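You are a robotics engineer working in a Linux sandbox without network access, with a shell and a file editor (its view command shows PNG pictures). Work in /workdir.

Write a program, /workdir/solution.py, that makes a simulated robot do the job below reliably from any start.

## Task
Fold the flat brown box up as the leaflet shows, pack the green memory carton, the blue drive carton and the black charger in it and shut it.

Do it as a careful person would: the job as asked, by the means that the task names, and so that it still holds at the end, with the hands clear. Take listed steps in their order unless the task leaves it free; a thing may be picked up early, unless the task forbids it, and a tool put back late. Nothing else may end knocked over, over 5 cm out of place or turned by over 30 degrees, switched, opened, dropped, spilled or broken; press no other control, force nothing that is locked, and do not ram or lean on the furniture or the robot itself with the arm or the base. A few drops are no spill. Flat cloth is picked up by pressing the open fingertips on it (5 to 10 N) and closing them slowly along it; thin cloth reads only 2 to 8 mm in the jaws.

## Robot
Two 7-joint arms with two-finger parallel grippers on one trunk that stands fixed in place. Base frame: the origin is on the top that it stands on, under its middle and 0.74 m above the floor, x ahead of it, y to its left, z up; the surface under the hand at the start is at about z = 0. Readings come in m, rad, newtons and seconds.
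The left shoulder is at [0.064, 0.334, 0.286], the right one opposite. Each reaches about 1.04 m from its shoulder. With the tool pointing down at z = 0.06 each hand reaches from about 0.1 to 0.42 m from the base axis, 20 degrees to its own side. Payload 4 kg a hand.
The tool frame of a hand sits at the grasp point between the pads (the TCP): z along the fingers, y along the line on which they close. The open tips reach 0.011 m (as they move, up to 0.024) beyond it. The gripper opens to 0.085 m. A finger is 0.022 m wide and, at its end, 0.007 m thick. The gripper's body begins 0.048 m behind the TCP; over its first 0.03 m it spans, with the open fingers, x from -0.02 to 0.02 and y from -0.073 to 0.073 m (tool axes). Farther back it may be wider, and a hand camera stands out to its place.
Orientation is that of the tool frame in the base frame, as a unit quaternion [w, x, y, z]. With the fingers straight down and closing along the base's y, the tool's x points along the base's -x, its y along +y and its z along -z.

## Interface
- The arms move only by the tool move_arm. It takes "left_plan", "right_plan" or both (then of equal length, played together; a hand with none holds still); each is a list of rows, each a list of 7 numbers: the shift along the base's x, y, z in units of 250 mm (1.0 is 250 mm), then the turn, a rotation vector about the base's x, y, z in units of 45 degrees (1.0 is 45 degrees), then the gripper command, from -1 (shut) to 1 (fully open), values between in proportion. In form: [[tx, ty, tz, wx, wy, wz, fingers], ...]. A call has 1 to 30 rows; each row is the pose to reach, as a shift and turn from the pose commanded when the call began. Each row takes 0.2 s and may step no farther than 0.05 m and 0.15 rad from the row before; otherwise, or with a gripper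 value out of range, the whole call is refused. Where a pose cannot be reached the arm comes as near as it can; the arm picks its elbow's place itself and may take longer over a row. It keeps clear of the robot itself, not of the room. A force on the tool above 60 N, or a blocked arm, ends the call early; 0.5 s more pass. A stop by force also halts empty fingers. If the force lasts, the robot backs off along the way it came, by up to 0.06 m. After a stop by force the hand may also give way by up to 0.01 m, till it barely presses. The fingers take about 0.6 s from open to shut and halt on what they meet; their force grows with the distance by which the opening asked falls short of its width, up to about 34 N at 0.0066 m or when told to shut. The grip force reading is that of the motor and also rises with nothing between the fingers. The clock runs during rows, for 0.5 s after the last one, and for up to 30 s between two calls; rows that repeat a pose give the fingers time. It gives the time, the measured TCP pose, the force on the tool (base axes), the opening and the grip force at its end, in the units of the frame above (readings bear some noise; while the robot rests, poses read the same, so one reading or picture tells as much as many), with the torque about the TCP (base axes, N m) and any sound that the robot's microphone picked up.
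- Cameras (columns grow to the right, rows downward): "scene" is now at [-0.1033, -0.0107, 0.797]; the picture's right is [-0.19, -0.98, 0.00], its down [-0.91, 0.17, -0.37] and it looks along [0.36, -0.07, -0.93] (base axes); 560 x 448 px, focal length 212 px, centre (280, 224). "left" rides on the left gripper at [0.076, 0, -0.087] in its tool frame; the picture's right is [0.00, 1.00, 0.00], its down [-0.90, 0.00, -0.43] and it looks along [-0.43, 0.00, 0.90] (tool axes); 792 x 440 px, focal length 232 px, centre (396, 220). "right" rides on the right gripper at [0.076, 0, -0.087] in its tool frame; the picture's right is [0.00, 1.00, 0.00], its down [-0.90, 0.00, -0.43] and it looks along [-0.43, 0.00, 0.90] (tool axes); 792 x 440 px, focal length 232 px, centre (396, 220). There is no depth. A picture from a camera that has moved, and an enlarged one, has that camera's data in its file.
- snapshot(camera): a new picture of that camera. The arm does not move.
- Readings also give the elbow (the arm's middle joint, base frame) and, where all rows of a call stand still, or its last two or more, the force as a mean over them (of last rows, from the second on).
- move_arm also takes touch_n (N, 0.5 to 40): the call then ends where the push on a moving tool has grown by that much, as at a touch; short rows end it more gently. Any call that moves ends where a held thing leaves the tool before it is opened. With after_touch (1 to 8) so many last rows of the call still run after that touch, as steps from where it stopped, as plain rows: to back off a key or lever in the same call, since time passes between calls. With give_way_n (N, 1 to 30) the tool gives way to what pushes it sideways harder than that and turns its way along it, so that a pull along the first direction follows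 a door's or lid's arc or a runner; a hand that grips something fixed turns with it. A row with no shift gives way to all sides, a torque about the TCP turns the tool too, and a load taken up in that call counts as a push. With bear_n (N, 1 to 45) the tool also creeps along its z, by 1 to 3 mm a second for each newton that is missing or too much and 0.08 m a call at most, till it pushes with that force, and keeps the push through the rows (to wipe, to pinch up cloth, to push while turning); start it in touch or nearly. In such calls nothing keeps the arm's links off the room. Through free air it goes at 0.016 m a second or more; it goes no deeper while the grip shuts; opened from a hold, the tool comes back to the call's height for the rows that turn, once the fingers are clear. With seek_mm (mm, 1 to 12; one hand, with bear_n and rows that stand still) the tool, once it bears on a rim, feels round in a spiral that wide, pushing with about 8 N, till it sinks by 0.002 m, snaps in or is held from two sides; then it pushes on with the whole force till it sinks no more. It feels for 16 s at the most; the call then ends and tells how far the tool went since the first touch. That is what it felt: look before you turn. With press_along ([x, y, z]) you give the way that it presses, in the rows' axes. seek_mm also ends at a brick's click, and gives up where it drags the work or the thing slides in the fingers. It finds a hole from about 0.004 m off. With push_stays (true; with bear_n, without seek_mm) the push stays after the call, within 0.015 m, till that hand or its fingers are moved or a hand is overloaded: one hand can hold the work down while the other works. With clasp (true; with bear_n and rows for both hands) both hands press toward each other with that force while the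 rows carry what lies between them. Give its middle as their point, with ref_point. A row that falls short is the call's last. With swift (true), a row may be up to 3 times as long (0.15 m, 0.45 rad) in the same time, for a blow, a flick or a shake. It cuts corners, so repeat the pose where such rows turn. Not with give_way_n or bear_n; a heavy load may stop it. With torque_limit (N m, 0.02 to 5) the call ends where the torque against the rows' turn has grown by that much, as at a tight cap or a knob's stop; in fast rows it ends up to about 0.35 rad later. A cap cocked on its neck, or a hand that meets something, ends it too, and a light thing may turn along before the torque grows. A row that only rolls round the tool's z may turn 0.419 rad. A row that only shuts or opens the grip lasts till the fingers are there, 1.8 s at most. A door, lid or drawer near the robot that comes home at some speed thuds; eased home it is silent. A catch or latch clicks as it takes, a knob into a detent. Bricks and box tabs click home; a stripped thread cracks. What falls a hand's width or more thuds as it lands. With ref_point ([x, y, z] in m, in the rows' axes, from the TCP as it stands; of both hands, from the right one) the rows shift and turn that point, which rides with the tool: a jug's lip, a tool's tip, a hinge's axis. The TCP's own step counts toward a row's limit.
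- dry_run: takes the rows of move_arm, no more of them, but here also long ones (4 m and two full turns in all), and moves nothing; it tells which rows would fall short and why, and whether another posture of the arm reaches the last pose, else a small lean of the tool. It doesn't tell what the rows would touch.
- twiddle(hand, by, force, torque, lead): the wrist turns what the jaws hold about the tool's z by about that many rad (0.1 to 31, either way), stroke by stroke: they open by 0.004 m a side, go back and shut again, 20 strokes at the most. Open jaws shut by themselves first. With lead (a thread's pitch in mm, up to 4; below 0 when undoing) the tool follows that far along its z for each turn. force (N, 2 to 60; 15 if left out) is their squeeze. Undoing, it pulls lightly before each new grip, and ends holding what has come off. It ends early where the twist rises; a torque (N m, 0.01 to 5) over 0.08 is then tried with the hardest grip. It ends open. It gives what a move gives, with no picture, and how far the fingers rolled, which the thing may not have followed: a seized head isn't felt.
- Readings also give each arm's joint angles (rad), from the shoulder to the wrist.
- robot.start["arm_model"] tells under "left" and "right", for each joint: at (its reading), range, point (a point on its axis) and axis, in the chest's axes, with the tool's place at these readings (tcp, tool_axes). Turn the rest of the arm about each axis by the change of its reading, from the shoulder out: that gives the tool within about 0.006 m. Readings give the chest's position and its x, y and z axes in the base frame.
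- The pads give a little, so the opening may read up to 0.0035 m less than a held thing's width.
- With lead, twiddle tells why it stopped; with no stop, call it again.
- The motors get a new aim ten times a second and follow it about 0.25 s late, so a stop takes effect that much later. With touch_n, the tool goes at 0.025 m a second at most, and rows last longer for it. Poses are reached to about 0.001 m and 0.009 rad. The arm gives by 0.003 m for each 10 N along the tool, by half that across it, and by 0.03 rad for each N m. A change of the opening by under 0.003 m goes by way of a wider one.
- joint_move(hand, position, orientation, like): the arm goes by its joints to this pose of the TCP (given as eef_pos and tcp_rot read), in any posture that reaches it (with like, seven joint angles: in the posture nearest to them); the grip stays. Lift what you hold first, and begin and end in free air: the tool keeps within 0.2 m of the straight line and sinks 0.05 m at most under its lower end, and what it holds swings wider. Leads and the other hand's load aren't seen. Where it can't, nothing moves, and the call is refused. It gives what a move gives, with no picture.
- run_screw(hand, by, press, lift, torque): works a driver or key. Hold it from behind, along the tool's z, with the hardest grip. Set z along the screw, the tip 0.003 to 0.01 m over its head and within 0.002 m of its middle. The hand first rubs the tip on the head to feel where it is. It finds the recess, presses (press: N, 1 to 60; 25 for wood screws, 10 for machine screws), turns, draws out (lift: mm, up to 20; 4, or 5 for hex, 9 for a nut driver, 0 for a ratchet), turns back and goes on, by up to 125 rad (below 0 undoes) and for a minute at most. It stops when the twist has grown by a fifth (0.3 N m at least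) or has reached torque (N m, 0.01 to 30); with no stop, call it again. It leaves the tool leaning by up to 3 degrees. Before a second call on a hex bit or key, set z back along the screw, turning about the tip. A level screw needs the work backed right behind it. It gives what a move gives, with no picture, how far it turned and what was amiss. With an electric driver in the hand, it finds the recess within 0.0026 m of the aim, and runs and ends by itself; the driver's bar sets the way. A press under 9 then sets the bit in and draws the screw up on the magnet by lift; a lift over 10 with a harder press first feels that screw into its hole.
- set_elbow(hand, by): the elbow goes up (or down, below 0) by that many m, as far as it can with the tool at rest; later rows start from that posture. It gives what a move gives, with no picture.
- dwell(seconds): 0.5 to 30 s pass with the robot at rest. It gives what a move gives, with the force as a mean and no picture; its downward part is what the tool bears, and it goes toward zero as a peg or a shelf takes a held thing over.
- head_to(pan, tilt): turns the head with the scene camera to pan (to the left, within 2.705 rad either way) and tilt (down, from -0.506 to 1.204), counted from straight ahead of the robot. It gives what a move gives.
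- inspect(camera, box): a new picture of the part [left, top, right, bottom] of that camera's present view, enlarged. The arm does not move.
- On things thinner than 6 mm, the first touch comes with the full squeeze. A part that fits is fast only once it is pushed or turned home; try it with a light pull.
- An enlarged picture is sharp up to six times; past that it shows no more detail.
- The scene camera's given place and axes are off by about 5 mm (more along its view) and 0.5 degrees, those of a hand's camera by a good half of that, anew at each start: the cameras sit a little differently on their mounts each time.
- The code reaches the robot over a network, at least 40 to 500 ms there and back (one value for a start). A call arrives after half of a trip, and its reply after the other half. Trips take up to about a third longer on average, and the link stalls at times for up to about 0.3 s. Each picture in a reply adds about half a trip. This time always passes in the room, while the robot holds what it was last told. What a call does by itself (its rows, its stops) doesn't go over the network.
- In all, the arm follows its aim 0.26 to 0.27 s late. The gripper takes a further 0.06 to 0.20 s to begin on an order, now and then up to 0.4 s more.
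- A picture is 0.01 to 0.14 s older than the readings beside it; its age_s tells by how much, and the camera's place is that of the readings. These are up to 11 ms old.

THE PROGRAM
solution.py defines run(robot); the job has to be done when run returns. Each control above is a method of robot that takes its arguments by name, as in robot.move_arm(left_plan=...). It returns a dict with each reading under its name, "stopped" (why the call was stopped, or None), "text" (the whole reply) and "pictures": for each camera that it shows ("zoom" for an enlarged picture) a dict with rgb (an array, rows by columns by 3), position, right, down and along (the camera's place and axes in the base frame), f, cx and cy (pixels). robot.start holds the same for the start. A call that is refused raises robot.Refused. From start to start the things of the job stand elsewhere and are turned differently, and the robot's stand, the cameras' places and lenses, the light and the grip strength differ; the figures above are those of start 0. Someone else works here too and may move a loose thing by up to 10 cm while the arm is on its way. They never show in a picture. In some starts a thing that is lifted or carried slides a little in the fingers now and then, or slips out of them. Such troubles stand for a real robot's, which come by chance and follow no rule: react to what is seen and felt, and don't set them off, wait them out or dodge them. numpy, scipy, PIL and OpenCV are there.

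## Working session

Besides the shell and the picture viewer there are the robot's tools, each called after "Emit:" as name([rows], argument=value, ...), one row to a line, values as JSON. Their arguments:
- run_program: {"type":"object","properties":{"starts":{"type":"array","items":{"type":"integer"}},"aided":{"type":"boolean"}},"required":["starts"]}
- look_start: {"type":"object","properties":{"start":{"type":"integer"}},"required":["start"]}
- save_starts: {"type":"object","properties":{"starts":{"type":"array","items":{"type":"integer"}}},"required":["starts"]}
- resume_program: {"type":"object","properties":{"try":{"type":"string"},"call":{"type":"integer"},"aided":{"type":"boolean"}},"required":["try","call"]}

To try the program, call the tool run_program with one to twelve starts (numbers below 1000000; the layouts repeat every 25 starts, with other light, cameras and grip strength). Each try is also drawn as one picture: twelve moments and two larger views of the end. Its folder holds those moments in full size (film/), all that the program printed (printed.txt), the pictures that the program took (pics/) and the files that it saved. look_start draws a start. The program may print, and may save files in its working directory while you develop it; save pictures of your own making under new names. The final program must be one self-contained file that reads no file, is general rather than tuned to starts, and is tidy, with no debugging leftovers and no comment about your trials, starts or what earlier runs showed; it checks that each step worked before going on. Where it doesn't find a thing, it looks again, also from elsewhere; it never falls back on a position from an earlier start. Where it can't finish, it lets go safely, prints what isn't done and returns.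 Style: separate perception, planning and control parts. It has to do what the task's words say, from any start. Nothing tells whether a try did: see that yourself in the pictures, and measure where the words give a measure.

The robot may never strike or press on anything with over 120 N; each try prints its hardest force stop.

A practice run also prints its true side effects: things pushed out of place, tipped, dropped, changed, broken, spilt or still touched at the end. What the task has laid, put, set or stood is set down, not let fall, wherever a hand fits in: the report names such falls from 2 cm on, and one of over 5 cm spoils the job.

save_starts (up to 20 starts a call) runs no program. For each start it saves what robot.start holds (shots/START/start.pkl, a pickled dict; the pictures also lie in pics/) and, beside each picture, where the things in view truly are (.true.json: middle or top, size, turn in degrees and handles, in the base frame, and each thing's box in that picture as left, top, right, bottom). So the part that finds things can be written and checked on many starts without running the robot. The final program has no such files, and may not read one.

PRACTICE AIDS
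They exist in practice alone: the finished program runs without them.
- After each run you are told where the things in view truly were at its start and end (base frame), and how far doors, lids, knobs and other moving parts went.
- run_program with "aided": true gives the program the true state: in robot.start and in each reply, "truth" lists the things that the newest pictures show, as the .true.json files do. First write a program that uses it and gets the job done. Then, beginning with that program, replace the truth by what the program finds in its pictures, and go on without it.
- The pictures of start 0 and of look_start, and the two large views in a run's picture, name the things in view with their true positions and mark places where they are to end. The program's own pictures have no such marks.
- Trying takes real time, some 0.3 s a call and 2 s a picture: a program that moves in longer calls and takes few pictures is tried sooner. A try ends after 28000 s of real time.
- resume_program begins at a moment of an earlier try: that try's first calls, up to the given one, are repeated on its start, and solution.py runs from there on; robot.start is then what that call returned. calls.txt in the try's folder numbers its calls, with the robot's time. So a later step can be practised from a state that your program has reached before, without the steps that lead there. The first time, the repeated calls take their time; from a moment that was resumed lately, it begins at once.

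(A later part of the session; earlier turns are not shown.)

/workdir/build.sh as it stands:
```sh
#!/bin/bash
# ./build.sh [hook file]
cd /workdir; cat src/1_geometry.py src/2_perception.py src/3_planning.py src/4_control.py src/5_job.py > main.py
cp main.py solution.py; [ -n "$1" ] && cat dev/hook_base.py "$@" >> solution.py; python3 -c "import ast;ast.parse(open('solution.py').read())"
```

Emit:
run_program(starts=[504,500,521,524,513,516], aided=true)

```text
start 504: the program ran to its end; ended at 550 s after 274 calls; force stops 0; side effects: none; picture: runs/082_start504/film.png
truly, at the start (base frame, m): flat brown box middle [0.233, -0.025, 0.002], turned 65.0 degrees; green memory carton middle [0.158, -0.255, 0.009], turned 99.0 degrees; flat brown box inside top [0.231, -0.024, 0.003], turned 65.0 degrees; blue drive carton middle [0.012, -0.2, 0.009], turned -10.0 degrees; black charger middle [0.285, 0.199, 0.012], turned 32.0 degrees; flat brown box right front ear middle [0.369, 0.048, 0.002], turned to -0.0 degrees (shut 90.0, open 0.0); flat brown box inner wall middle [0.36, -0.085, 0.002], turned to 0.0 degrees (shut 90.0, open 0.0); flat brown box right side middle [0.286, 0.087, 0.002], turned to 0.0 degrees (shut 90.0, open 0.0); flat brown box wall top middle [0.337, -0.074, 0.002], turned to -0.0 degrees (shut 90.0, open 0.0); screw rack middle [0.24, -0.605, 0.007], turned 90.0 degrees; flat brown box front wall middle [0.313, -0.063, 0.002], turned to -0.0 degrees (shut 90.0, open 0.0); flat brown box left front ear middle [0.263, -0.176, 0.002], turned to -0.0 degrees (shut 90.0, open 0.0); small screwdriver middle [0.12, -0.589, 0.076], turned 90.0 degrees
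truly, at the end (base frame, m): flat brown box middle [0.241, -0.041, 0.002], turned -1.0 degrees; green memory carton middle [0.301, -0.379, 0.009], turned 90.0 degrees; flat brown box inside top [0.241, -0.04, 0.003], turned -1.0 degrees; blue drive carton middle [0.35, -0.443, 0.009], turned -89.0 degrees; black charger middle [0.334, -0.528, 0.012], turned 90.0 degrees; flat brown box lid flap middle [0.244, 0.211, 0.002], turned to -0.0 degrees (shut 90.0, open 0.0); flat brown box right lid wing middle [0.357, 0.133, 0.002], turned to 0.1 degrees (shut 90.0, open 0.0); flat brown box wall top middle [0.24, -0.105, 0.046], turned to 93.6 degrees (shut 90.0, open 0.0); flat brown box front wall middle [0.24, -0.108, 0.024], turned to 89.4 degrees (shut 90.0, open 0.0); flat brown box inner wall middle [0.24, -0.101, 0.024], turned to 85.5 degrees (shut 90.0, open 0.0); flat brown box lid middle [0.243, 0.132, 0.002], turned to -0.1 degrees (shut 90.0, open 0.0); flat brown box right side middle [0.343, -0.043, 0.024], turned to 89.6 degrees (shut 90.0, open 0.0); flat brown box right back ear middle [0.318, 0.023, 0.024], turned to 84.7 degrees (shut 90.0, open 0.0); flat brown box back wall middle [0.242, 0.048, 0.002], turned to 0.1 degrees (shut 90.0, open 0.0); flat brown box left lid wing middle [0.129, 0.136, 0.002], turned to 0.0 degrees (shut 90.0, open 0.0); flat brown box left back ear middle [0.165, 0.023, 0.024], turned to 88.6 degrees (shut 90.0, open 0.0)
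truly, parts that move: flat brown box right front ear turns from 90 (shut) to 0 (open) degrees: -0 at the start, -3.2 to 153.4 on the way, 89.6 at the end; flat brown box inner wall turns from 90 (shut) to 0 (open) degrees: 0 at the start, -8.1 to 108.8 on the way, 85.5 at the end; flat brown box right side turns from 90 (shut) to 0 (open) degrees: 0 at the start, 0 to 135.8 on the way, 89.6 at the end; flat brown box wall top turns from 90 (shut) to 0 (open) degrees: -0 at the start, -0 to 98.8 on the way, 93.6 at the end; flat brown box front wall turns from 90 (shut) to 0 (open) degrees: -0 at the start, -0.1 to 92.8 on the way, 89.4 at the end; flat brown box left front ear turns from 90 (shut) to 0 (open) degrees: -0 at the start, -2.7 to 148.2 on the way, 89.6 at the end; flat brown box right back ear turns from 90 (shut) to 0 (open) degrees: 0 at the start, -3.1 to 152.8 on the way, 84.7 at the end; flat brown box left side turns from 90 (shut) to 0 (open) degrees: 0 at the start, 0 to 135.7 on the way, 89.6 at the end

start 500: the program ran to its end; ended at 750 s after 320 calls; force stops 0; side effects: none; picture: runs/082_start500/film.png
truly, at the start (base frame, m): flat brown box middle [0.151, -0.158, 0.002], turned -84.0 degrees; green memory carton middle [0.135, 0.138, 0.009], turned 39.0 degrees; flat brown box inside top [0.153, -0.158, 0.003], turned -84.0 degrees; blue drive carton middle [0.324, 0.077, 0.009], turned -166.0 degrees; black charger middle [0.165, -0.354, 0.012], turned -40.0 degrees; hole punch lever middle [0.52, -0.592, 0.058], turned to -0.0 degrees (shut 0.0, open 16.0); hole punch middle [0.53, -0.59, 0.019], turned -82.0 degrees; rubber stamp middle [0.56, -0.45, 0.039], turned -110.0 degrees; leaflet middle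 [0.533, -0.134, 0.133], turned -87.0 degrees; flat brown box lid flap middle [0.402, -0.131, 0.002], turned to 0.0 degrees (shut 90.0, open 0.0); flat brown box lid middle [0.323, -0.139, 0.002], turned to -0.0 degrees (shut 90.0, open 0.0); flat brown box left lid wing middle [0.314, -0.026, 0.002], turned to 0.0 degrees (shut 90.0, open 0.0); flat brown box right lid wing middle [0.338, -0.252, 0.002], turned to 0.0 degrees (shut 90.0, open 0.0); flat brown box back wall middle [0.24, -0.148, 0.002], turned to -0.0 degrees (shut 90.0, open 0.0); flat brown box left back ear middle [0.226, -0.025, 0.002], turned to 0.0 degrees (shut 90.0, open 0.0); flat brown box right back ear middle [0.253, -0.272, 0.002], turned to 0.0 degrees (shut 90.0, open 0.0)
truly, at the end (base frame, m): flat brown box middle [0.244, 0.038, 0.002], turned -180.0 degrees; green memory carton middle [0.34, 0.446, 0.009], turned -90.0 degrees; flat brown box inside top [0.244, 0.036, 0.003], turned -180.0 degrees; blue drive carton middle [0.321, 0.375, 0.009], turned -90.0 degrees; black charger middle [0.34, 0.526, 0.012], turned 90.0 degrees; small screwdriver middle [0.231, 0.439, 0.076], turned -90.0 degrees; flat brown box lid flap middle [0.246, -0.215, 0.002], turned to -0.0 degrees (shut 90.0, open 0.0); flat brown box left lid wing middle [0.359, -0.138, 0.002], turned to 0.0 degrees (shut 90.0, open 0.0); leaflet middle [0.533, -0.134, 0.133], turned -87.0 degrees; duct tape middle [0.53, 0.31, 0.024], turned -90.0 degrees; flat brown box wall top middle [0.243, 0.101, 0.047], turned to 90.3 degrees (shut 90.0, open 0.0); flat brown box lid middle [0.245, -0.136, 0.002], turned to -0.0 degrees (shut 90.0, open 0.0); flat brown box front wall middle [0.243, 0.104, 0.024], turned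 to 89.3 degrees (shut 90.0, open 0.0); flat brown box inner wall middle [0.243, 0.097, 0.024], turned to 88.8 degrees (shut 90.0, open 0.0); screwdriver stand middle [0.23, 0.44, 0.023], turned -90.0 degrees; flat brown box left side middle [0.346, 0.038, 0.024], turned to 89.3 degrees (shut 90.0, open 0.0)
truly, parts that move: hole punch lever turns from 0 (shut) to 16 (open) degrees: -0 at the start, -0 to -0 on the way, -0 at the end; flat brown box lid flap turns from 90 (shut) to 0 (open) degrees: 0 at the start, 0 to 0 on the way, -0 at the end; flat brown box lid turns from 90 (shut) to 0 (open) degrees: -0 at the start, -0.2 to 0.2 on the way, -0 at the end; flat brown box left lid wing turns from 90 (shut) to 0 (open) degrees: 0 at the start, 0 to 0 on the way, 0 at the end; flat brown box right lid wing turns from 90 (shut) to 0 (open) degrees: 0 at the start, 0 to 0.1 on the way, 0 at the end; flat brown box back wall turns from 90 (shut) to 0 (open) degrees: -0 at the start, -0 to 2.5 on the way, 0 at the end; flat brown box left back ear turns from 90 (shut) to 0 (open) degrees: 0 at the start, -2.9 to 149.9 on the way, 81.6 at the end; flat brown box right back ear turns from 90 (shut) to 0 (open) degrees: 0 at the start, -2.2 to 149.5 on the way, 87.5 at the end
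clear the bench: the fingers did not get a square grip on the black charger

start 521: the program ran to its end; ended at 530 s after 271 calls; force stops 0; side effects: none; picture: runs/082_start521/film.png
truly, at the start (base frame, m): flat brown box middle [0.226, -0.075, 0.002], turned 86.0 degrees; green memory carton middle [0.286, -0.289, 0.009], turned 174.0 degrees; flat brown box inside top [0.224, -0.075, 0.003], turned 86.0 degrees; blue drive carton middle [0.186, -0.314, 0.009], turned 177.0 degrees; black charger middle [0.243, 0.182, 0.012], turned -90.0 degrees; flat brown box inner wall middle [0.366, -0.085, 0.002], turned to 0.0 degrees (shut 90.0, open 0.0); flat brown box right front ear middle [0.326, 0.042, 0.002], turned to -0.0 degrees (shut 90.0, open 0.0); flat brown box wall top middle [0.341, -0.083, 0.002], turned to -0.0 degrees (shut 90.0, open 0.0); flat brown box front wall middle [0.315, -0.081, 0.002], turned to -0.0 degrees (shut 90.0, open 0.0); flat brown box right side middle [0.235, 0.049, 0.002], turned to 0.0 degrees (shut 90.0, open 0.0); flat brown box left front ear middle [0.309, -0.205, 0.002], turned to -0.0 degrees (shut 90.0, open 0.0); flat brown box right back ear middle [0.146, 0.055, 0.002], turned to 0.0 degrees (shut 90.0, open 0.0); flat brown box left side middle [0.217, -0.199, 0.002], turned to 0.0 degrees (shut 90.0, open 0.0); flat brown box back wall middle [0.137, -0.069, 0.002], turned to -0.0 degrees (shut 90.0, open 0.0); screw rack middle [0.24, -0.605, 0.007], turned 90.0 degrees; flat brown box left back ear middle [0.129, -0.192, 0.002], turned to 0.0 degrees (shut 90.0, open 0.0)
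truly, at the end (base frame, m): flat brown box middle [0.241, -0.04, 0.002], turned 0.0 degrees; green memory carton middle [0.3, -0.376, 0.009], turned 90.0 degrees; flat brown box inside top [0.241, -0.038, 0.003], turned 0.0 degrees; blue drive carton middle [0.3, -0.445, 0.009], turned 90.0 degrees; black charger middle [0.333, -0.528, 0.012], turned -90.0 degrees; flat brown box lid flap middle [0.24, 0.213, 0.002], turned to -0.0 degrees (shut 90.0, open 0.0); flat brown box right lid wing middle [0.354, 0.137, 0.002], turned to 0.0 degrees (shut 90.0, open 0.0); flat brown box wall top middle [0.241, -0.103, 0.047], turned to 91.0 degrees (shut 90.0, open 0.0); flat brown box front wall middle [0.241, -0.106, 0.024], turned to 89.3 degrees (shut 90.0, open 0.0); flat brown box lid middle [0.24, 0.134, 0.002], turned to -0.0 degrees (shut 90.0, open 0.0); flat brown box inner wall middle [0.241, -0.099, 0.024], turned to 88.1 degrees (shut 90.0, open 0.0); flat brown box right side middle [0.342, -0.039, 0.024], turned to 89.3 degrees (shut 90.0, open 0.0); flat brown box right back ear middle [0.317, 0.025, 0.024], turned to 88.2 degrees (shut 90.0, open 0.0); flat brown box back wall middle [0.241, 0.05, 0.002], turned to 0.0 degrees (shut 90.0, open 0.0); flat brown box left lid wing middle [0.127, 0.136, 0.002], turned to 0.1 degrees (shut 90.0, open 0.0); flat brown box left back ear middle [0.164, 0.026, 0.024], turned to 84.1 degrees (shut 90.0, open 0.0)
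truly, parts that move: flat brown box inner wall turns from 90 (shut) to 0 (open) degrees: 0 at the start, -5.9 to 109.9 on the way, 88.1 at the end; flat brown box right front ear turns from 90 (shut) to 0 (open) degrees: -0 at the start, -7.1 to 148.6 on the way, 89.6 at the end; flat brown box wall top turns from 90 (shut) to 0 (open) degrees: -0 at the start, -0 to 99 on the way, 91 at the end; flat brown box front wall turns from 90 (shut) to 0 (open) degrees: -0 at the start, -0.1 to 91.3 on the way, 89.3 at the end; flat brown box right side turns from 90 (shut) to 0 (open) degrees: 0 at the start, 0 to 137.9 on the way, 89.3 at the end; flat brown box left front ear turns from 90 (shut) to 0 (open) degrees: -0 at the start, -1.8 to 146.7 on the way, 89.6 at the end; flat brown box right back ear turns from 90 (shut) to 0 (open) degrees: 0 at the start, -7.1 to 151.3 on the way, 88.2 at the end; flat brown box left side turns from 90 (shut) to 0 (open) degrees: 0 at the start, 0 to 135.2 on the way, 89.3 at the end

start 524: the program ran to its end; ended at 512 s after 269 calls; force stops 0; side effects: none; picture: runs/082_start524/film.png
truly, at the start (base frame, m): flat brown box middle [0.23, -0.005, 0.002], turned 66.0 degrees; green memory carton middle [0.208, -0.256, 0.009], turned -42.0 degrees; flat brown box inside top [0.228, -0.005, 0.003], turned 66.0 degrees; blue drive carton middle [0.041, -0.156, 0.009], turned -31.0 degrees; black charger middle [0.178, 0.257, 0.012], turned -73.0 degrees; flat brown box right front ear middle [0.364, 0.072, 0.002], turned to -0.0 degrees (shut 90.0, open 0.0); flat brown box left front ear middle [0.264, -0.156, 0.002], turned to -0.0 degrees (shut 90.0, open 0.0); flat brown box inner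 wall middle [0.359, -0.062, 0.002], turned to -0.0 degrees (shut 90.0, open 0.0); flat brown box right side middle [0.28, 0.109, 0.002], turned to 0.0 degrees (shut 90.0, open 0.0); flat brown box wall top middle [0.335, -0.051, 0.002], turned to -0.0 degrees (shut 90.0, open 0.0); flat brown box front wall middle [0.312, -0.041, 0.002], turned to -0.0 degrees (shut 90.0, open 0.0); flat brown box right back ear middle [0.198, 0.144, 0.002], turned to 0.0 degrees (shut 90.0, open 0.0); flat brown box left side middle [0.18, -0.119, 0.002], turned to 0.0 degrees (shut 90.0, open 0.0); flat brown box back wall middle [0.148, 0.031, 0.002], turned to -0.0 degrees (shut 90.0, open 0.0); flat brown box right lid wing middle [0.114, 0.17, 0.002], turned to 0.0 degrees (shut 90.0, open 0.0); flat brown box left back ear middle [0.099, -0.083, 0.002], turned to 0.0 degrees (shut 90.0, open 0.0)
truly, at the end (base frame, m): flat brown box middle [0.243, -0.041, 0.002], turned 0.0 degrees; green memory carton middle [0.299, -0.378, 0.009], turned -90.0 degrees; flat brown box inside top [0.243, -0.039, 0.003], turned 0.0 degrees; blue drive carton middle [0.307, -0.444, 0.009], turned -90.0 degrees; black charger middle [0.303, -0.529, 0.012], turned 90.0 degrees; flat brown box lid flap middle [0.244, 0.212, 0.002], turned to -0.0 degrees (shut 90.0, open 0.0); flat brown box right lid wing middle [0.357, 0.135, 0.002], turned to 0.0 degrees (shut 90.0, open 0.0); flat brown box wall top middle [0.243, -0.104, 0.046], turned to 91.7 degrees (shut 90.0, open 0.0); flat brown box front wall middle [0.243, -0.108, 0.024], turned to 89.3 degrees (shut 90.0, open 0.0); flat brown box lid middle [0.244, 0.133, 0.002], turned to -0.1 degrees (shut 90.0, open 0.0); flat brown box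 inner wall middle [0.243, -0.1, 0.024], turned to 87.4 degrees (shut 90.0, open 0.0); flat brown box right side middle [0.345, -0.041, 0.024], turned to 89.4 degrees (shut 90.0, open 0.0); flat brown box right back ear middle [0.32, 0.025, 0.024], turned to 83.3 degrees (shut 90.0, open 0.0); flat brown box back wall middle [0.243, 0.049, 0.002], turned to 0.1 degrees (shut 90.0, open 0.0); flat brown box left lid wing middle [0.13, 0.136, 0.002], turned to 0.0 degrees (shut 90.0, open 0.0); flat brown box left back ear middle [0.167, 0.024, 0.024], turned to 87.5 degrees (shut 90.0, open 0.0)
truly, parts that move: flat brown box right front ear turns from 90 (shut) to 0 (open) degrees: -0 at the start, -6.8 to 147.7 on the way, 89.6 at the end; flat brown box left front ear turns from 90 (shut) to 0 (open) degrees: -0 at the start, -3.6 to 149.9 on the way, 89.6 at the end; flat brown box inner wall turns from 90 (shut) to 0 (open) degrees: -0 at the start, -3.3 to 106.4 on the way, 87.4 at the end; flat brown box right side turns from 90 (shut) to 0 (open) degrees: 0 at the start, 0 to 137.7 on the way, 89.4 at the end; flat brown box wall top turns from 90 (shut) to 0 (open) degrees: -0 at the start, -0 to 98.9 on the way, 91.7 at the end; flat brown box front wall turns from 90 (shut) to 0 (open) degrees: -0 at the start, -0.1 to 90.8 on the way, 89.3 at the end; flat brown box right back ear turns from 90 (shut) to 0 (open) degrees: 0 at the start, -6.8 to 151.4 on the way, 83.3 at the end; flat brown box left side turns from 90 (shut) to 0 (open) degrees: 0 at the start, 0 to 136.2 on the way, 89.4 at the end

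start 513: the program ran to its end; ended at 507 s after 270 calls; force stops 0; side effects: none; picture: runs/082_start513/film.png
truly, at the start (base frame, m): flat brown box middle [0.218, 0.1, 0.002], turned 119.0 degrees; green memory carton middle [0.207, -0.195, 0.009], turned -79.0 degrees; flat brown box inside top [0.216, 0.1, 0.003], turned 119.0 degrees; blue drive carton middle [0.007, -0.196, 0.009], turned 171.0 degrees; black charger middle [0.209, 0.35, 0.012], turned 156.0 degrees; flat brown box left front ear middle [0.359, 0.037, 0.002], turned to -0.0 degrees (shut 90.0, open 0.0); flat brown box left side middle [0.279, -0.008, 0.002], turned to 0.0 degrees (shut 90.0, open 0.0); flat brown box left back ear middle [0.201, -0.051, 0.002], turned to 0.0 degrees (shut 90.0, open 0.0); flat brown box front wall middle [0.296, 0.144, 0.002], turned to -0.0 degrees (shut 90.0, open 0.0); flat brown box wall top middle [0.319, 0.157, 0.002], turned to -0.0 degrees (shut 90.0, open 0.0); flat brown box inner wall middle [0.341, 0.169, 0.002], turned to -0.0 degrees (shut 90.0, open 0.0); flat brown box back wall middle [0.14, 0.057, 0.002], turned to -0.0 degrees (shut 90.0, open 0.0); flat brown box left lid wing middle [0.12, -0.085, 0.002], turned to 0.0 degrees (shut 90.0, open 0.0); flat brown box right front ear middle [0.238, 0.253, 0.002], turned to -0.0 degrees (shut 90.0, open 0.0); flat brown box lid middle [0.067, 0.016, 0.002], turned to -0.0 degrees (shut 90.0, open 0.0); flat brown box right side middle [0.157, 0.209, 0.002], turned to 0.0 degrees (shut 90.0, open 0.0)
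truly, at the end (base frame, m): flat brown box middle [0.24, -0.04, 0.002], turned 0.0 degrees; green memory carton middle [0.298, -0.375, 0.009], turned -90.0 degrees; flat brown box inside top [0.24, -0.038, 0.003], turned 0.0 degrees; blue drive carton middle [0.31, -0.445, 0.009], turned 92.0 degrees; black charger middle [0.311, -0.528, 0.012], turned 90.0 degrees; flat brown box right lid wing middle [0.353, 0.137, 0.002], turned to 0.1 degrees (shut 90.0, open 0.0); flat brown box lid flap middle [0.239, 0.213, 0.002], turned to -0.0 degrees (shut 90.0, open 0.0); flat brown box wall top middle [0.24, -0.103, 0.047], turned to 89.8 degrees (shut 90.0, open 0.0); flat brown box front wall middle [0.24, -0.106, 0.024], turned to 89.3 degrees (shut 90.0, open 0.0); flat brown box lid middle [0.239, 0.134, 0.002], turned to -0.0 degrees (shut 90.0, open 0.0); flat brown box inner wall middle [0.24, -0.099, 0.024], turned to 89.3 degrees (shut 90.0, open 0.0); flat brown box right side middle [0.342, -0.039, 0.024], turned to 89.2 degrees (shut 90.0, open 0.0); flat brown box right back ear middle [0.316, 0.026, 0.024], turned to 85.6 degrees (shut 90.0, open 0.0); screw rack middle [0.19, -0.455, 0.007], turned 90.0 degrees; flat brown box back wall middle [0.24, 0.05, 0.002], turned to 0.0 degrees (shut 90.0, open 0.0); flat brown box left lid wing middle [0.125, 0.136, 0.002], turned to 0.0 degrees (shut 90.0, open 0.0)
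truly, parts that move: flat brown box left front ear turns from 90 (shut) to 0 (open) degrees: -0 at the start, -4.7 to 144.5 on the way, 89.6 at the end; flat brown box left side turns from 90 (shut) to 0 (open) degrees: 0 at the start, 0 to 136.7 on the way, 89.2 at the end; flat brown box left back ear turns from 90 (shut) to 0 (open) degrees: 0 at the start, -4.6 to 150.3 on the way, 87.2 at the end; flat brown box front wall turns from 90 (shut) to 0 (open) degrees: -0 at the start, -0.1 to 91.2 on the way, 89.3 at the end; flat brown box wall top turns from 90 (shut) to 0 (open) degrees: -0 at the start, -0 to 99 on the way, 89.8 at the end; flat brown box inner wall turns from 90 (shut) to 0 (open) degrees: -0 at the start, -6.3 to 110.1 on the way, 89.3 at the end; flat brown box back wall turns from 90 (shut) to 0 (open) degrees: -0 at the start, -0 to 3.3 on the way, 0 at the end; flat brown box left lid wing turns from 90 (shut) to 0 (open) degrees: 0 at the start, 0 to 0 on the way, 0 at the end

start 516: the program ran to its end; ended at 557 s after 271 calls; force stops 0; side effects: none; picture: runs/082_start516/film.png
truly, at the start (base frame, m): flat brown box middle [0.248, -0.078, 0.002], turned 62.0 degrees; green memory carton middle [0.166, -0.291, 0.009], turned -49.0 degrees; flat brown box inside top [0.247, -0.077, 0.003], turned 62.0 degrees; blue drive carton middle [0.009, -0.194, 0.009], turned -44.0 degrees; black charger middle [0.197, 0.227, 0.012], turned 13.0 degrees; flat brown box right front ear middle [0.387, -0.011, 0.002], turned to -0.0 degrees (shut 90.0, open 0.0); flat brown box right side middle [0.306, 0.032, 0.002], turned to 0.0 degrees (shut 90.0, open 0.0); flat brown box front wall middle [0.327,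 -0.119, 0.002], turned to -0.0 degrees (shut 90.0, open 0.0); flat brown box right back ear middle [0.227, 0.073, 0.002], turned to 0.0 degrees (shut 90.0, open 0.0); flat brown box wall top middle [0.35, -0.131, 0.002], turned to -0.0 degrees (shut 90.0, open 0.0); flat brown box inner wall middle [0.373, -0.143, 0.002], turned to -0.0 degrees (shut 90.0, open 0.0); screw rack middle [0.24, -0.605, 0.007], turned 90.0 degrees; flat brown box back wall middle [0.169, -0.037, 0.002], turned to -0.0 degrees (shut 90.0, open 0.0); flat brown box right lid wing middle [0.145, 0.104, 0.002], turned to 0.0 degrees (shut 90.0, open 0.0); small screwdriver middle [0.12, -0.589, 0.076], turned 90.0 degrees; flat brown box left front ear middle [0.272, -0.231, 0.002], turned to -0.0 degrees (shut 90.0, open 0.0)
truly, at the end (base frame, m): flat brown box middle [0.243, -0.041, 0.002], turned 1.0 degrees; green memory carton middle [0.299, -0.376, 0.009], turned -89.0 degrees; flat brown box inside top [0.243, -0.04, 0.003], turned 1.0 degrees; blue drive carton middle [0.35, -0.445, 0.009], turned -91.0 degrees; black charger middle [0.33, -0.528, 0.012], turned -90.0 degrees; flat brown box lid flap middle [0.24, 0.212, 0.002], turned to -0.0 degrees (shut 90.0, open 0.0); flat brown box right lid wing middle [0.355, 0.136, 0.002], turned to 0.0 degrees (shut 90.0, open 0.0); flat brown box wall top middle [0.243, -0.105, 0.047], turned to 90.1 degrees (shut 90.0, open 0.0); flat brown box front wall middle [0.243, -0.108, 0.024], turned to 89.3 degrees (shut 90.0, open 0.0); flat brown box lid middle [0.241, 0.132, 0.002], turned to -0.0 degrees (shut 90.0, open 0.0); flat brown box inner wall middle [0.243, -0.101, 0.024], turned to 89.0 degrees (shut 90.0, open 0.0); flat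 brown box right side middle [0.344, -0.04, 0.024], turned to 89.2 degrees (shut 90.0, open 0.0); flat brown box right back ear middle [0.318, 0.026, 0.024], turned to 82.6 degrees (shut 90.0, open 0.0); flat brown box back wall middle [0.242, 0.048, 0.002], turned to 0.0 degrees (shut 90.0, open 0.0); flat brown box left lid wing middle [0.127, 0.134, 0.002], turned to 0.1 degrees (shut 90.0, open 0.0); flat brown box left back ear middle [0.166, 0.022, 0.024], turned to 88.0 degrees (shut 90.0, open 0.0)
truly, parts that move: flat brown box right front ear turns from 90 (shut) to 0 (open) degrees: -0 at the start, -3.7 to 147.3 on the way, 89.6 at the end; flat brown box right side turns from 90 (shut) to 0 (open) degrees: 0 at the start, 0 to 136.2 on the way, 89.2 at the end; flat brown box front wall turns from 90 (shut) to 0 (open) degrees: -0 at the start, -0.1 to 91.9 on the way, 89.3 at the end; flat brown box right back ear turns from 90 (shut) to 0 (open) degrees: 0 at the start, -3.7 to 151.8 on the way, 82.6 at the end; flat brown box wall top turns from 90 (shut) to 0 (open) degrees: -0 at the start, -0 to 98.8 on the way, 90.1 at the end; flat brown box inner wall turns from 90 (shut) to 0 (open) degrees: -0 at the start, -6.7 to 108.4 on the way, 89 at the end; flat brown box back wall turns from 90 (shut) to 0 (open) degrees: -0 at the start, -0 to 2.5 on the way, 0 at the end; flat brown box right lid wing turns from 90 (shut) to 0 (open) degrees: 0 at the start, 0 to 0.1 on the way, 0 at the end
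```

```bash
cd /workdir; for r in runs/082_*; do echo $r; grep -B4 "^\[10\]" $r/log.txt | grep "#.* look" | cut -c1-100;  grep "roll_inner\|squeeze_front" $r/log.txt | sed -n 2,5p | sed 's/|.*</</; s/ move//' | cut -c1-130; done; grep -n "withdraw\|let_go" runs/082_start500/log.txt | cut -c1-140
```

```text
runs/082_start500
  #273 look (245,-37,-0.6) err 0.1,-0.3,-0.6 fw 51/51 wt 12/15 iw 4/-1 lfe 96/86
286 roll_inner_wall:2118 l[252,84,58] F[-1,4,9] g50.9   <90.8 90.2 12.1 tab -13.7,36.2> ff4
287 roll_inner_wall:2118 l[252,84,54] F[0,3,7] g50.4   <90.8 96.6 11.8 tab -15.1,30.7> ff3
288 squeeze_front:2130 l[252,85,50] F[2,3,9] g45.4   <90.7 97.6 24.0 tab -19.8,21.1> ff5
289 squeeze_front:2130 l[253,90,47] F[0,1,0] g31.7 stopped in row 2 (left hand): the held thing left the tool; the comman  <90.6 9
runs/082_start504
  #227 look (241,-40,-0.8) err -0.2,1.6,0.2 fw 51/52 wt 14/15 iw 3/-1
240 roll_inner_wall:2118 r[249,-88,60] F[2,-8,9] g49.6   <91.0 86.6 13.3 tab -13.1,38.4> ff6
241 roll_inner_wall:2118 r[249,-87,56] F[-1,-8,13] g49.9   <90.9 90.9 16.0 tab -14.6,32.4> ff8
242 squeeze_front:2130 r[249,-88,52] F[0,-8,15] g46.7   <90.9 87.2 32.3 tab -18.7,23.7> ff9
243 squeeze_front:2130 r[250,-94,46] F[0,-6,10] g32.0   <90.7 98.8 37.8 tab -27.5,11.7> ff6
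runs/082_start513
  #225 look (240,-39,0.2) err 0.5,0.5,0.2 fw 49/51 wt 14/14 iw 3/-1 lfe 99/84
238 roll_inner_wall:2118 r[248,-86,60] F[-1,-7,13] g48.9   <90.9 87.3 14.0 tab -13.4,37.3> ff8
239 roll_inner_wall:2118 r[248,-86,56] F[0,-7,12] g48.9   <90.8 94.1 13.7 tab -14.9,31.5> ff8
240 squeeze_front:2130 r[247,-87,51] F[0,-7,12] g45.1   <90.7 97.2 23.4 tab -19.3,21.8> ff7
241 squeeze_front:2130 r[248,-93,48] F[0,-6,12] g29.6   <90.7 99.0 38.4 tab -28.0,11.2> ff6
runs/082_start516
  #223 look (243,-42,0.5) err -0.1,-0.5,-0.5 fw 51/51 wt 12/15 iw 5/-1
236 roll_inner_wall:2118 r[250,-87,58] F[1,-1,3] g49.4   <90.8 92.7 10.4 tab -13.8,35.3> ff1
237 roll_inner_wall:2118 r[250,-87,55] F[2,-3,6] g50.2   <90.8 96.3 10.8 tab -14.8,31.7> ff2
238 squeeze_front:2130 r[251,-89,51] F[0,-3,7] g43.2   <90.7 97.6 23.7 tab -19.6,21.3> ff3
239 squeeze_front:2130 r[251,-94,47] F[0,0,2] g31.7 stopped in row 2 (right hand): the held thing left the tool; the comma  <90.6 
runs/082_start521
  #227 look (241,-40,0.1) err 1.1,0.3,0.1 fw 50/51 wt 13/15 iw 4/-1
240 roll_inner_wall:2118 r[251,-86,60] F[2,-6,8] g50.4   <90.9 86.9 11.1 tab -12.9,39.9> ff6
241 roll_inner_wall:2118 r[251,-85,55] F[1,-5,10] g51.0   <90.8 94.1 12.4 tab -14.6,32.5> ff6
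242 squeeze_front:2130 r[251,-86,51] F[0,-5,12] g46.4   <90.8 94.4 24.6 tab -18.6,23.2> ff7
243 squeeze_front:2130 r[252,-92,47] F[1,-3,9] g32.0   <90.7 98.7 38.6 tab -27.9,11.3> ff4
runs/082_start524
  #225 look (245,-39,0.0) err 0.8,-0.4,0.0 fw 49/51 wt 15/12 iw 3/1
238 roll_inner_wall:2118 r[253,-85,58] F[0,-3,7] g50.4   <90.8 89.4 14.5 tab -14.0,35.0> ff4
239 roll_inner_wall:2118 r[253,-85,53] F[1,-4,6] g50.5   <90.8 95.9 14.4 tab -15.6,29.3> ff4
240 squeeze_front:2130 r[253,-86,49] F[0,-4,8] g45.7   <90.7 98.2 25.0 tab -20.5,19.9> ff4
241 squeeze_front:2130 r[254,-92,45] F[1,-3,6] g31.5   <90.7 98.7 39.9 tab -28.7,10.6> ff3
52:64 move let_go:1757 r[186,-327,60] F[0,0,0] g79.9   | [0.151, -0.158] -84.0 
53:65 move let_go:1757 r[203,-307,103] F[0,0,0] g79.9   | [0.151, -0.158] -84.0 
54:66 move let_go:1757 r[203,-307,103] F[0,-1,0] g0.1   | [0.151, -0.158] -84.0 
55:67 move let_go:1761 r[362,-271,210] F[0,0,0] g0.1   | [0.151, -0.158] -84.0 
```

```bash
cd /workdir && ./build.sh && mkdir -p dev/src_083 && cp src/* dev/src_083/ && cmp main.py solution.py && grep -c "Spy\|truth\|open(" solution.py
```

```text
0
```

Emit:
run_program(starts=[604,600,606,614,617,620,602,609,612,618,619,623])

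```text
start 604: the program ran to its end; ended at 980 s after 459 calls; force stops 0; side effects: none; picture: runs/083_start604/film.png
truly, at the start (base frame, m): flat brown box middle [0.233, -0.025, 0.002], turned 65.0 degrees; green memory carton middle [0.158, -0.255, 0.009], turned 99.0 degrees; flat brown box inside top [0.231, -0.024, 0.003], turned 65.0 degrees; blue drive carton middle [0.012, -0.2, 0.009], turned -10.0 degrees; black charger middle [0.285, 0.199, 0.012], turned 32.0 degrees; flat brown box right front ear middle [0.369, 0.048, 0.002], turned to -0.0 degrees (shut 90.0, open 0.0); flat brown box left front ear middle [0.263, -0.176, 0.002], turned to -0.0 degrees (shut 90.0, open 0.0); flat brown box inner wall middle [0.36, -0.085, 0.002], turned to 0.0 degrees (shut 90.0, open 0.0); flat brown box right side middle [0.286, 0.087, 0.002], turned to 0.0 degrees (shut 90.0, open 0.0); flat brown box wall top middle [0.337, -0.074, 0.002], turned to -0.0 degrees (shut 90.0, open 0.0); flat brown box front wall middle [0.313, -0.063, 0.002], turned to -0.0 degrees (shut 90.0, open 0.0); flat brown box left side middle [0.18, -0.137, 0.002], turned to 0.0 degrees (shut 90.0, open 0.0); flat brown box right back ear middle [0.206, 0.125, 0.002], turned to 0.0 degrees (shut 90.0, open 0.0)
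truly, at the end (base frame, m): flat brown box middle [0.252, -0.12, 0.002], turned 1.0 degrees; flat brown box inside top [0.252, -0.119, 0.003], turned 1.0 degrees; flat brown box wall top middle [0.253, -0.184, 0.047], turned to 88.7 degrees (shut 90.0, open 0.0); flat brown box front wall middle [0.253, -0.187, 0.024], turned to 89.3 degrees (shut 90.0, open 0.0); flat brown box lid flap middle [0.253, -0.176, 0.028], turned to 86.5 degrees (shut 90.0, open 0.0); flat brown box inner wall middle [0.253, -0.18, 0.025], turned to 90.4 degrees (shut 90.0, open 0.0); flat brown box right lid wing middle [0.349, -0.115, 0.03], turned to 92.5 degrees (shut 90.0, open 0.0); flat brown box right side middle [0.354, -0.119, 0.024], turned to 90.1 degrees (shut 90.0, open 0.0); flat brown box lid middle [0.252, -0.113, 0.046], turned to 92.9 degrees (shut 90.0, open 0.0); flat brown box back wall middle [0.252, -0.053, 0.024], turned to 87.2 degrees (shut 90.0, open 0.0); flat brown box left lid wing middle [0.156, -0.117, 0.03], turned to 92.9 degrees (shut 90.0, open 0.0); flat brown box left side middle [0.151, -0.121, 0.024], turned to 89.5 degrees (shut 90.0, open 0.0); screw rack middle [0.24, -0.605, 0.007], turned 90.0 degrees; small screwdriver middle [0.12, -0.589, 0.076], turned 90.0 degrees; screwdriver stand middle [0.12, -0.59, 0.023], turned 90.0 degrees
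truly, parts that move: flat brown box right front ear turns from 90 (shut) to 0 (open) degrees: -0 at the start, -5.5 to 146.4 on the way, 89.6 at the end; flat brown box left front ear turns from 90 (shut) to 0 (open) degrees: -0 at the start, -3 to 148.1 on the way, 89.6 at the end; flat brown box inner wall turns from 90 (shut) to 0 (open) degrees: 0 at the start, -6.3 to 107.5 on the way, 90.4 at the end; flat brown box right side turns from 90 (shut) to 0 (open) degrees: 0 at the start, 0 to 137.1 on the way, 90.1 at the end; flat brown box wall top turns from 90 (shut) to 0 (open) degrees: -0 at the start, -0 to 98.3 on the way, 88.7 at the end; flat brown box front wall turns from 90 (shut) to 0 (open) degrees: -0 at the start, -0.1 to 91.5 on the way, 89.3 at the end; flat brown box left side turns from 90 (shut) to 0 (open) degrees: 0 at the start, 0 to 135.9 on the way, 89.5 at the end; flat brown box right back ear turns from 90 (shut) to 0 (open) degrees: 0 at the start, -5.5 to 150.5 on the way, 89.4 at the end
clear the bench: the fingers did not get a square grip on the green memory carton
clear the bench: the item came down on something
The box is folded, packed and shut.

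start 600: the program ran to its end; ended at 964 s after 459 calls; force stops 0; side effects: none; picture: runs/083_start600/film.png
truly, at the start (base frame, m): flat brown box middle [0.151, -0.158, 0.002], turned -84.0 degrees; green memory carton middle [0.135, 0.138, 0.009], turned 39.0 degrees; flat brown box inside top [0.153, -0.158, 0.003], turned -84.0 degrees; blue drive carton middle [0.324, 0.077, 0.009], turned -166.0 degrees; black charger middle [0.165, -0.354, 0.012], turned -40.0 degrees; hole punch lever middle [0.52, -0.592, 0.058], turned to -0.0 degrees (shut 0.0, open 16.0); leaflet middle [0.533, -0.134, 0.133], turned -87.0 degrees; flat brown box left lid wing middle [0.314, -0.026, 0.002], turned to 0.0 degrees (shut 90.0, open 0.0); flat brown box lid flap middle [0.402, -0.131, 0.002], turned to 0.0 degrees (shut 90.0, open 0.0); flat brown box lid middle [0.323, -0.139, 0.002], turned to -0.0 degrees (shut 90.0, open 0.0); hole punch middle [0.53, -0.59, 0.019], turned -82.0 degrees; rubber stamp middle [0.56, -0.45, 0.039], turned -110.0 degrees; flat brown box left back ear middle [0.226, -0.025, 0.002], turned to 0.0 degrees (shut 90.0, open 0.0); flat brown box back wall middle [0.24, -0.148, 0.002], turned to -0.0 degrees (shut 90.0, open 0.0); flat brown box right lid wing middle [0.338, -0.252, 0.002], turned to 0.0 degrees (shut 90.0, open 0.0); flat brown box left side middle [0.138, -0.035, 0.002], turned to 0.0 degrees (shut 90.0, open 0.0)
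truly, at the end (base frame, m): flat brown box middle [0.252, 0.12, 0.002], turned 180.0 degrees; flat brown box inside top [0.252, 0.118, 0.003], turned 180.0 degrees; flat brown box wall top middle [0.252, 0.183, 0.046], turned to 91.7 degrees (shut 90.0, open 0.0); flat brown box front wall middle [0.252, 0.186, 0.024], turned to 89.4 degrees (shut 90.0, open 0.0); flat brown box lid flap middle [0.252, 0.175, 0.028], turned to 86.7 degrees (shut 90.0, open 0.0); flat brown box inner wall middle [0.252, 0.179, 0.024], turned to 87.4 degrees (shut 90.0, open 0.0); small screwdriver middle [0.231, 0.439, 0.076], turned -90.0 degrees; flat brown box left lid wing middle [0.348, 0.114, 0.03], turned to 91.9 degrees (shut 90.0, open 0.0); flat brown box left side middle [0.353, 0.119, 0.024], turned to 90.0 degrees (shut 90.0, open 0.0); leaflet middle [0.533, -0.134, 0.133], turned -87.0 degrees; flat brown box lid middle [0.252, 0.112, 0.047], turned to 92.8 degrees (shut 90.0, open 0.0); duct tape middle [0.53, 0.31, 0.024], turned -90.0 degrees; screwdriver stand middle [0.23, 0.44, 0.023], turned -90.0 degrees; flat brown box back wall middle [0.251, 0.052, 0.024], turned to 87.2 degrees (shut 90.0, open 0.0); flat brown box right lid wing middle [0.156, 0.116, 0.03], turned to 92.6 degrees (shut 90.0, open 0.0); flat brown box right side middle [0.15, 0.12, 0.024], turned to 89.5 degrees (shut 90.0, open 0.0)
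truly, parts that move: hole punch lever turns from 0 (shut) to 16 (open) degrees: -0 at the start, -0 to -0 on the way, -0 at the end; flat brown box left lid wing turns from 90 (shut) to 0 (open) degrees: 0 at the start, 0 to 156.2 on the way, 91.9 at the end; flat brown box lid flap turns from 90 (shut) to 0 (open) degrees: 0 at the start, 0 to 113.3 on the way, 86.7 at the end; flat brown box lid turns from 90 (shut) to 0 (open) degrees: -0 at the start, -0.2 to 92.8 on the way, 92.8 at the end; flat brown box left back ear turns from 90 (shut) to 0 (open) degrees: 0 at the start, -2.3 to 151.9 on the way, 89.4 at the end; flat brown box back wall turns from 90 (shut) to 0 (open) degrees: -0 at the start, -0.3 to 90.6 on the way, 87.2 at the end; flat brown box right lid wing turns from 90 (shut) to 0 (open) degrees: 0 at the start, -0.4 to 157.2 on the way, 92.6 at the end; flat brown box left side turns from 90 (shut) to 0 (open) degrees: 0 at the start, 0 to 135.5 on the way, 90 at the end
The box is folded, packed and shut.

start 606: the program ran to its end; ended at 832 s after 421 calls; force stops 0; side effects: none; picture: runs/083_start606/film.png
truly, at the start (base frame, m): flat brown box middle [0.219, -0.014, 0.002], turned 76.0 degrees; green memory carton middle [0.204, -0.4, 0.009], turned 138.0 degrees; flat brown box inside top [0.218, -0.013, 0.003], turned 76.0 degrees; blue drive carton middle [0.184, -0.249, 0.009], turned -77.0 degrees; black charger middle [0.228, 0.185, 0.012], turned 45.0 degrees; flat brown box inner wall middle [0.356, -0.048, 0.002], turned to 0.0 degrees (shut 90.0, open 0.0); flat brown box wall top middle [0.331, -0.042, 0.002], turned to -0.0 degrees (shut 90.0, open 0.0); screw rack middle [0.24,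 -0.605, 0.007], turned 90.0 degrees; small screwdriver middle [0.12, -0.589, 0.076], turned 90.0 degrees; bracket screw middle [0.24, -0.653, 0.014], turned 90.0 degrees; flat brown box front wall middle [0.306, -0.036, 0.002], turned to -0.0 degrees (shut 90.0, open 0.0); flat brown box right front ear middle [0.338, 0.084, 0.002], turned to -0.0 degrees (shut 90.0, open 0.0); flat brown box left front ear middle [0.278, -0.157, 0.002], turned to -0.0 degrees (shut 90.0, open 0.0); screwdriver stand middle [0.12, -0.59, 0.023], turned 90.0 degrees
truly, at the end (base frame, m): flat brown box middle [0.254, -0.114, 0.002], turned 0.0 degrees; flat brown box inside top [0.254, -0.112, 0.003], turned 0.0 degrees; flat brown box wall top middle [0.254, -0.178, 0.047], turned to 89.2 degrees (shut 90.0, open 0.0); flat brown box front wall middle [0.254, -0.181, 0.024], turned to 89.3 degrees (shut 90.0, open 0.0); flat brown box lid flap middle [0.254, -0.169, 0.027], turned to 86.2 degrees (shut 90.0, open 0.0); flat brown box inner wall middle [0.254, -0.174, 0.025], turned to 89.9 degrees (shut 90.0, open 0.0); flat brown box right lid wing middle [0.35, -0.11, 0.029], turned to 91.9 degrees (shut 90.0, open 0.0); flat brown box right side middle [0.355, -0.114, 0.024], turned to 90.2 degrees (shut 90.0, open 0.0); flat brown box lid middle [0.254, -0.107, 0.046], turned to 93.4 degrees (shut 90.0, open 0.0); flat brown box back wall middle [0.254, -0.046, 0.024], turned to 87.2 degrees (shut 90.0, open 0.0); flat brown box left lid wing middle [0.157, -0.109, 0.029], turned to 92.0 degrees (shut 90.0, open 0.0); flat brown box left side middle [0.152, -0.114, 0.024], turned to 89.5 degrees (shut 90.0, open 0.0); screw rack middle [0.24, -0.605, 0.007], turned 90.0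 degrees; small screwdriver middle [0.12, -0.589, 0.076], turned 90.0 degrees; screwdriver stand middle [0.12, -0.59, 0.023], turned 90.0 degrees
truly, parts that move: flat brown box inner wall turns from 90 (shut) to 0 (open) degrees: 0 at the start, -5.6 to 111.3 on the way, 89.9 at the end; flat brown box wall top turns from 90 (shut) to 0 (open) degrees: -0 at the start, -0 to 98.9 on the way, 89.2 at the end; flat brown box front wall turns from 90 (shut) to 0 (open) degrees: -0 at the start, -0.1 to 91.8 on the way, 89.3 at the end; flat brown box right front ear turns from 90 (shut) to 0 (open) degrees: -0 at the start, -2.7 to 148.5 on the way, 89.6 at the end; flat brown box left front ear turns from 90 (shut) to 0 (open) degrees: -0 at the start, -1.7 to 145.8 on the way, 89.6 at the end; flat brown box right side turns from 90 (shut) to 0 (open) degrees: 0 at the start, 0 to 135.7 on the way, 90.2 at the end; flat brown box left side turns from 90 (shut) to 0 (open) degrees: 0 at the start, 0 to 135.1 on the way, 89.5 at the end; flat brown box right back ear turns from 90 (shut) to 0 (open) degrees: 0 at the start, -2.7 to 150.8 on the way, 89.4 at the end
The box is folded, packed and shut.

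start 614: the program ran to its end; ended at 903 s after 445 calls; force stops 0; side effects: none; picture: runs/083_start614/film.png
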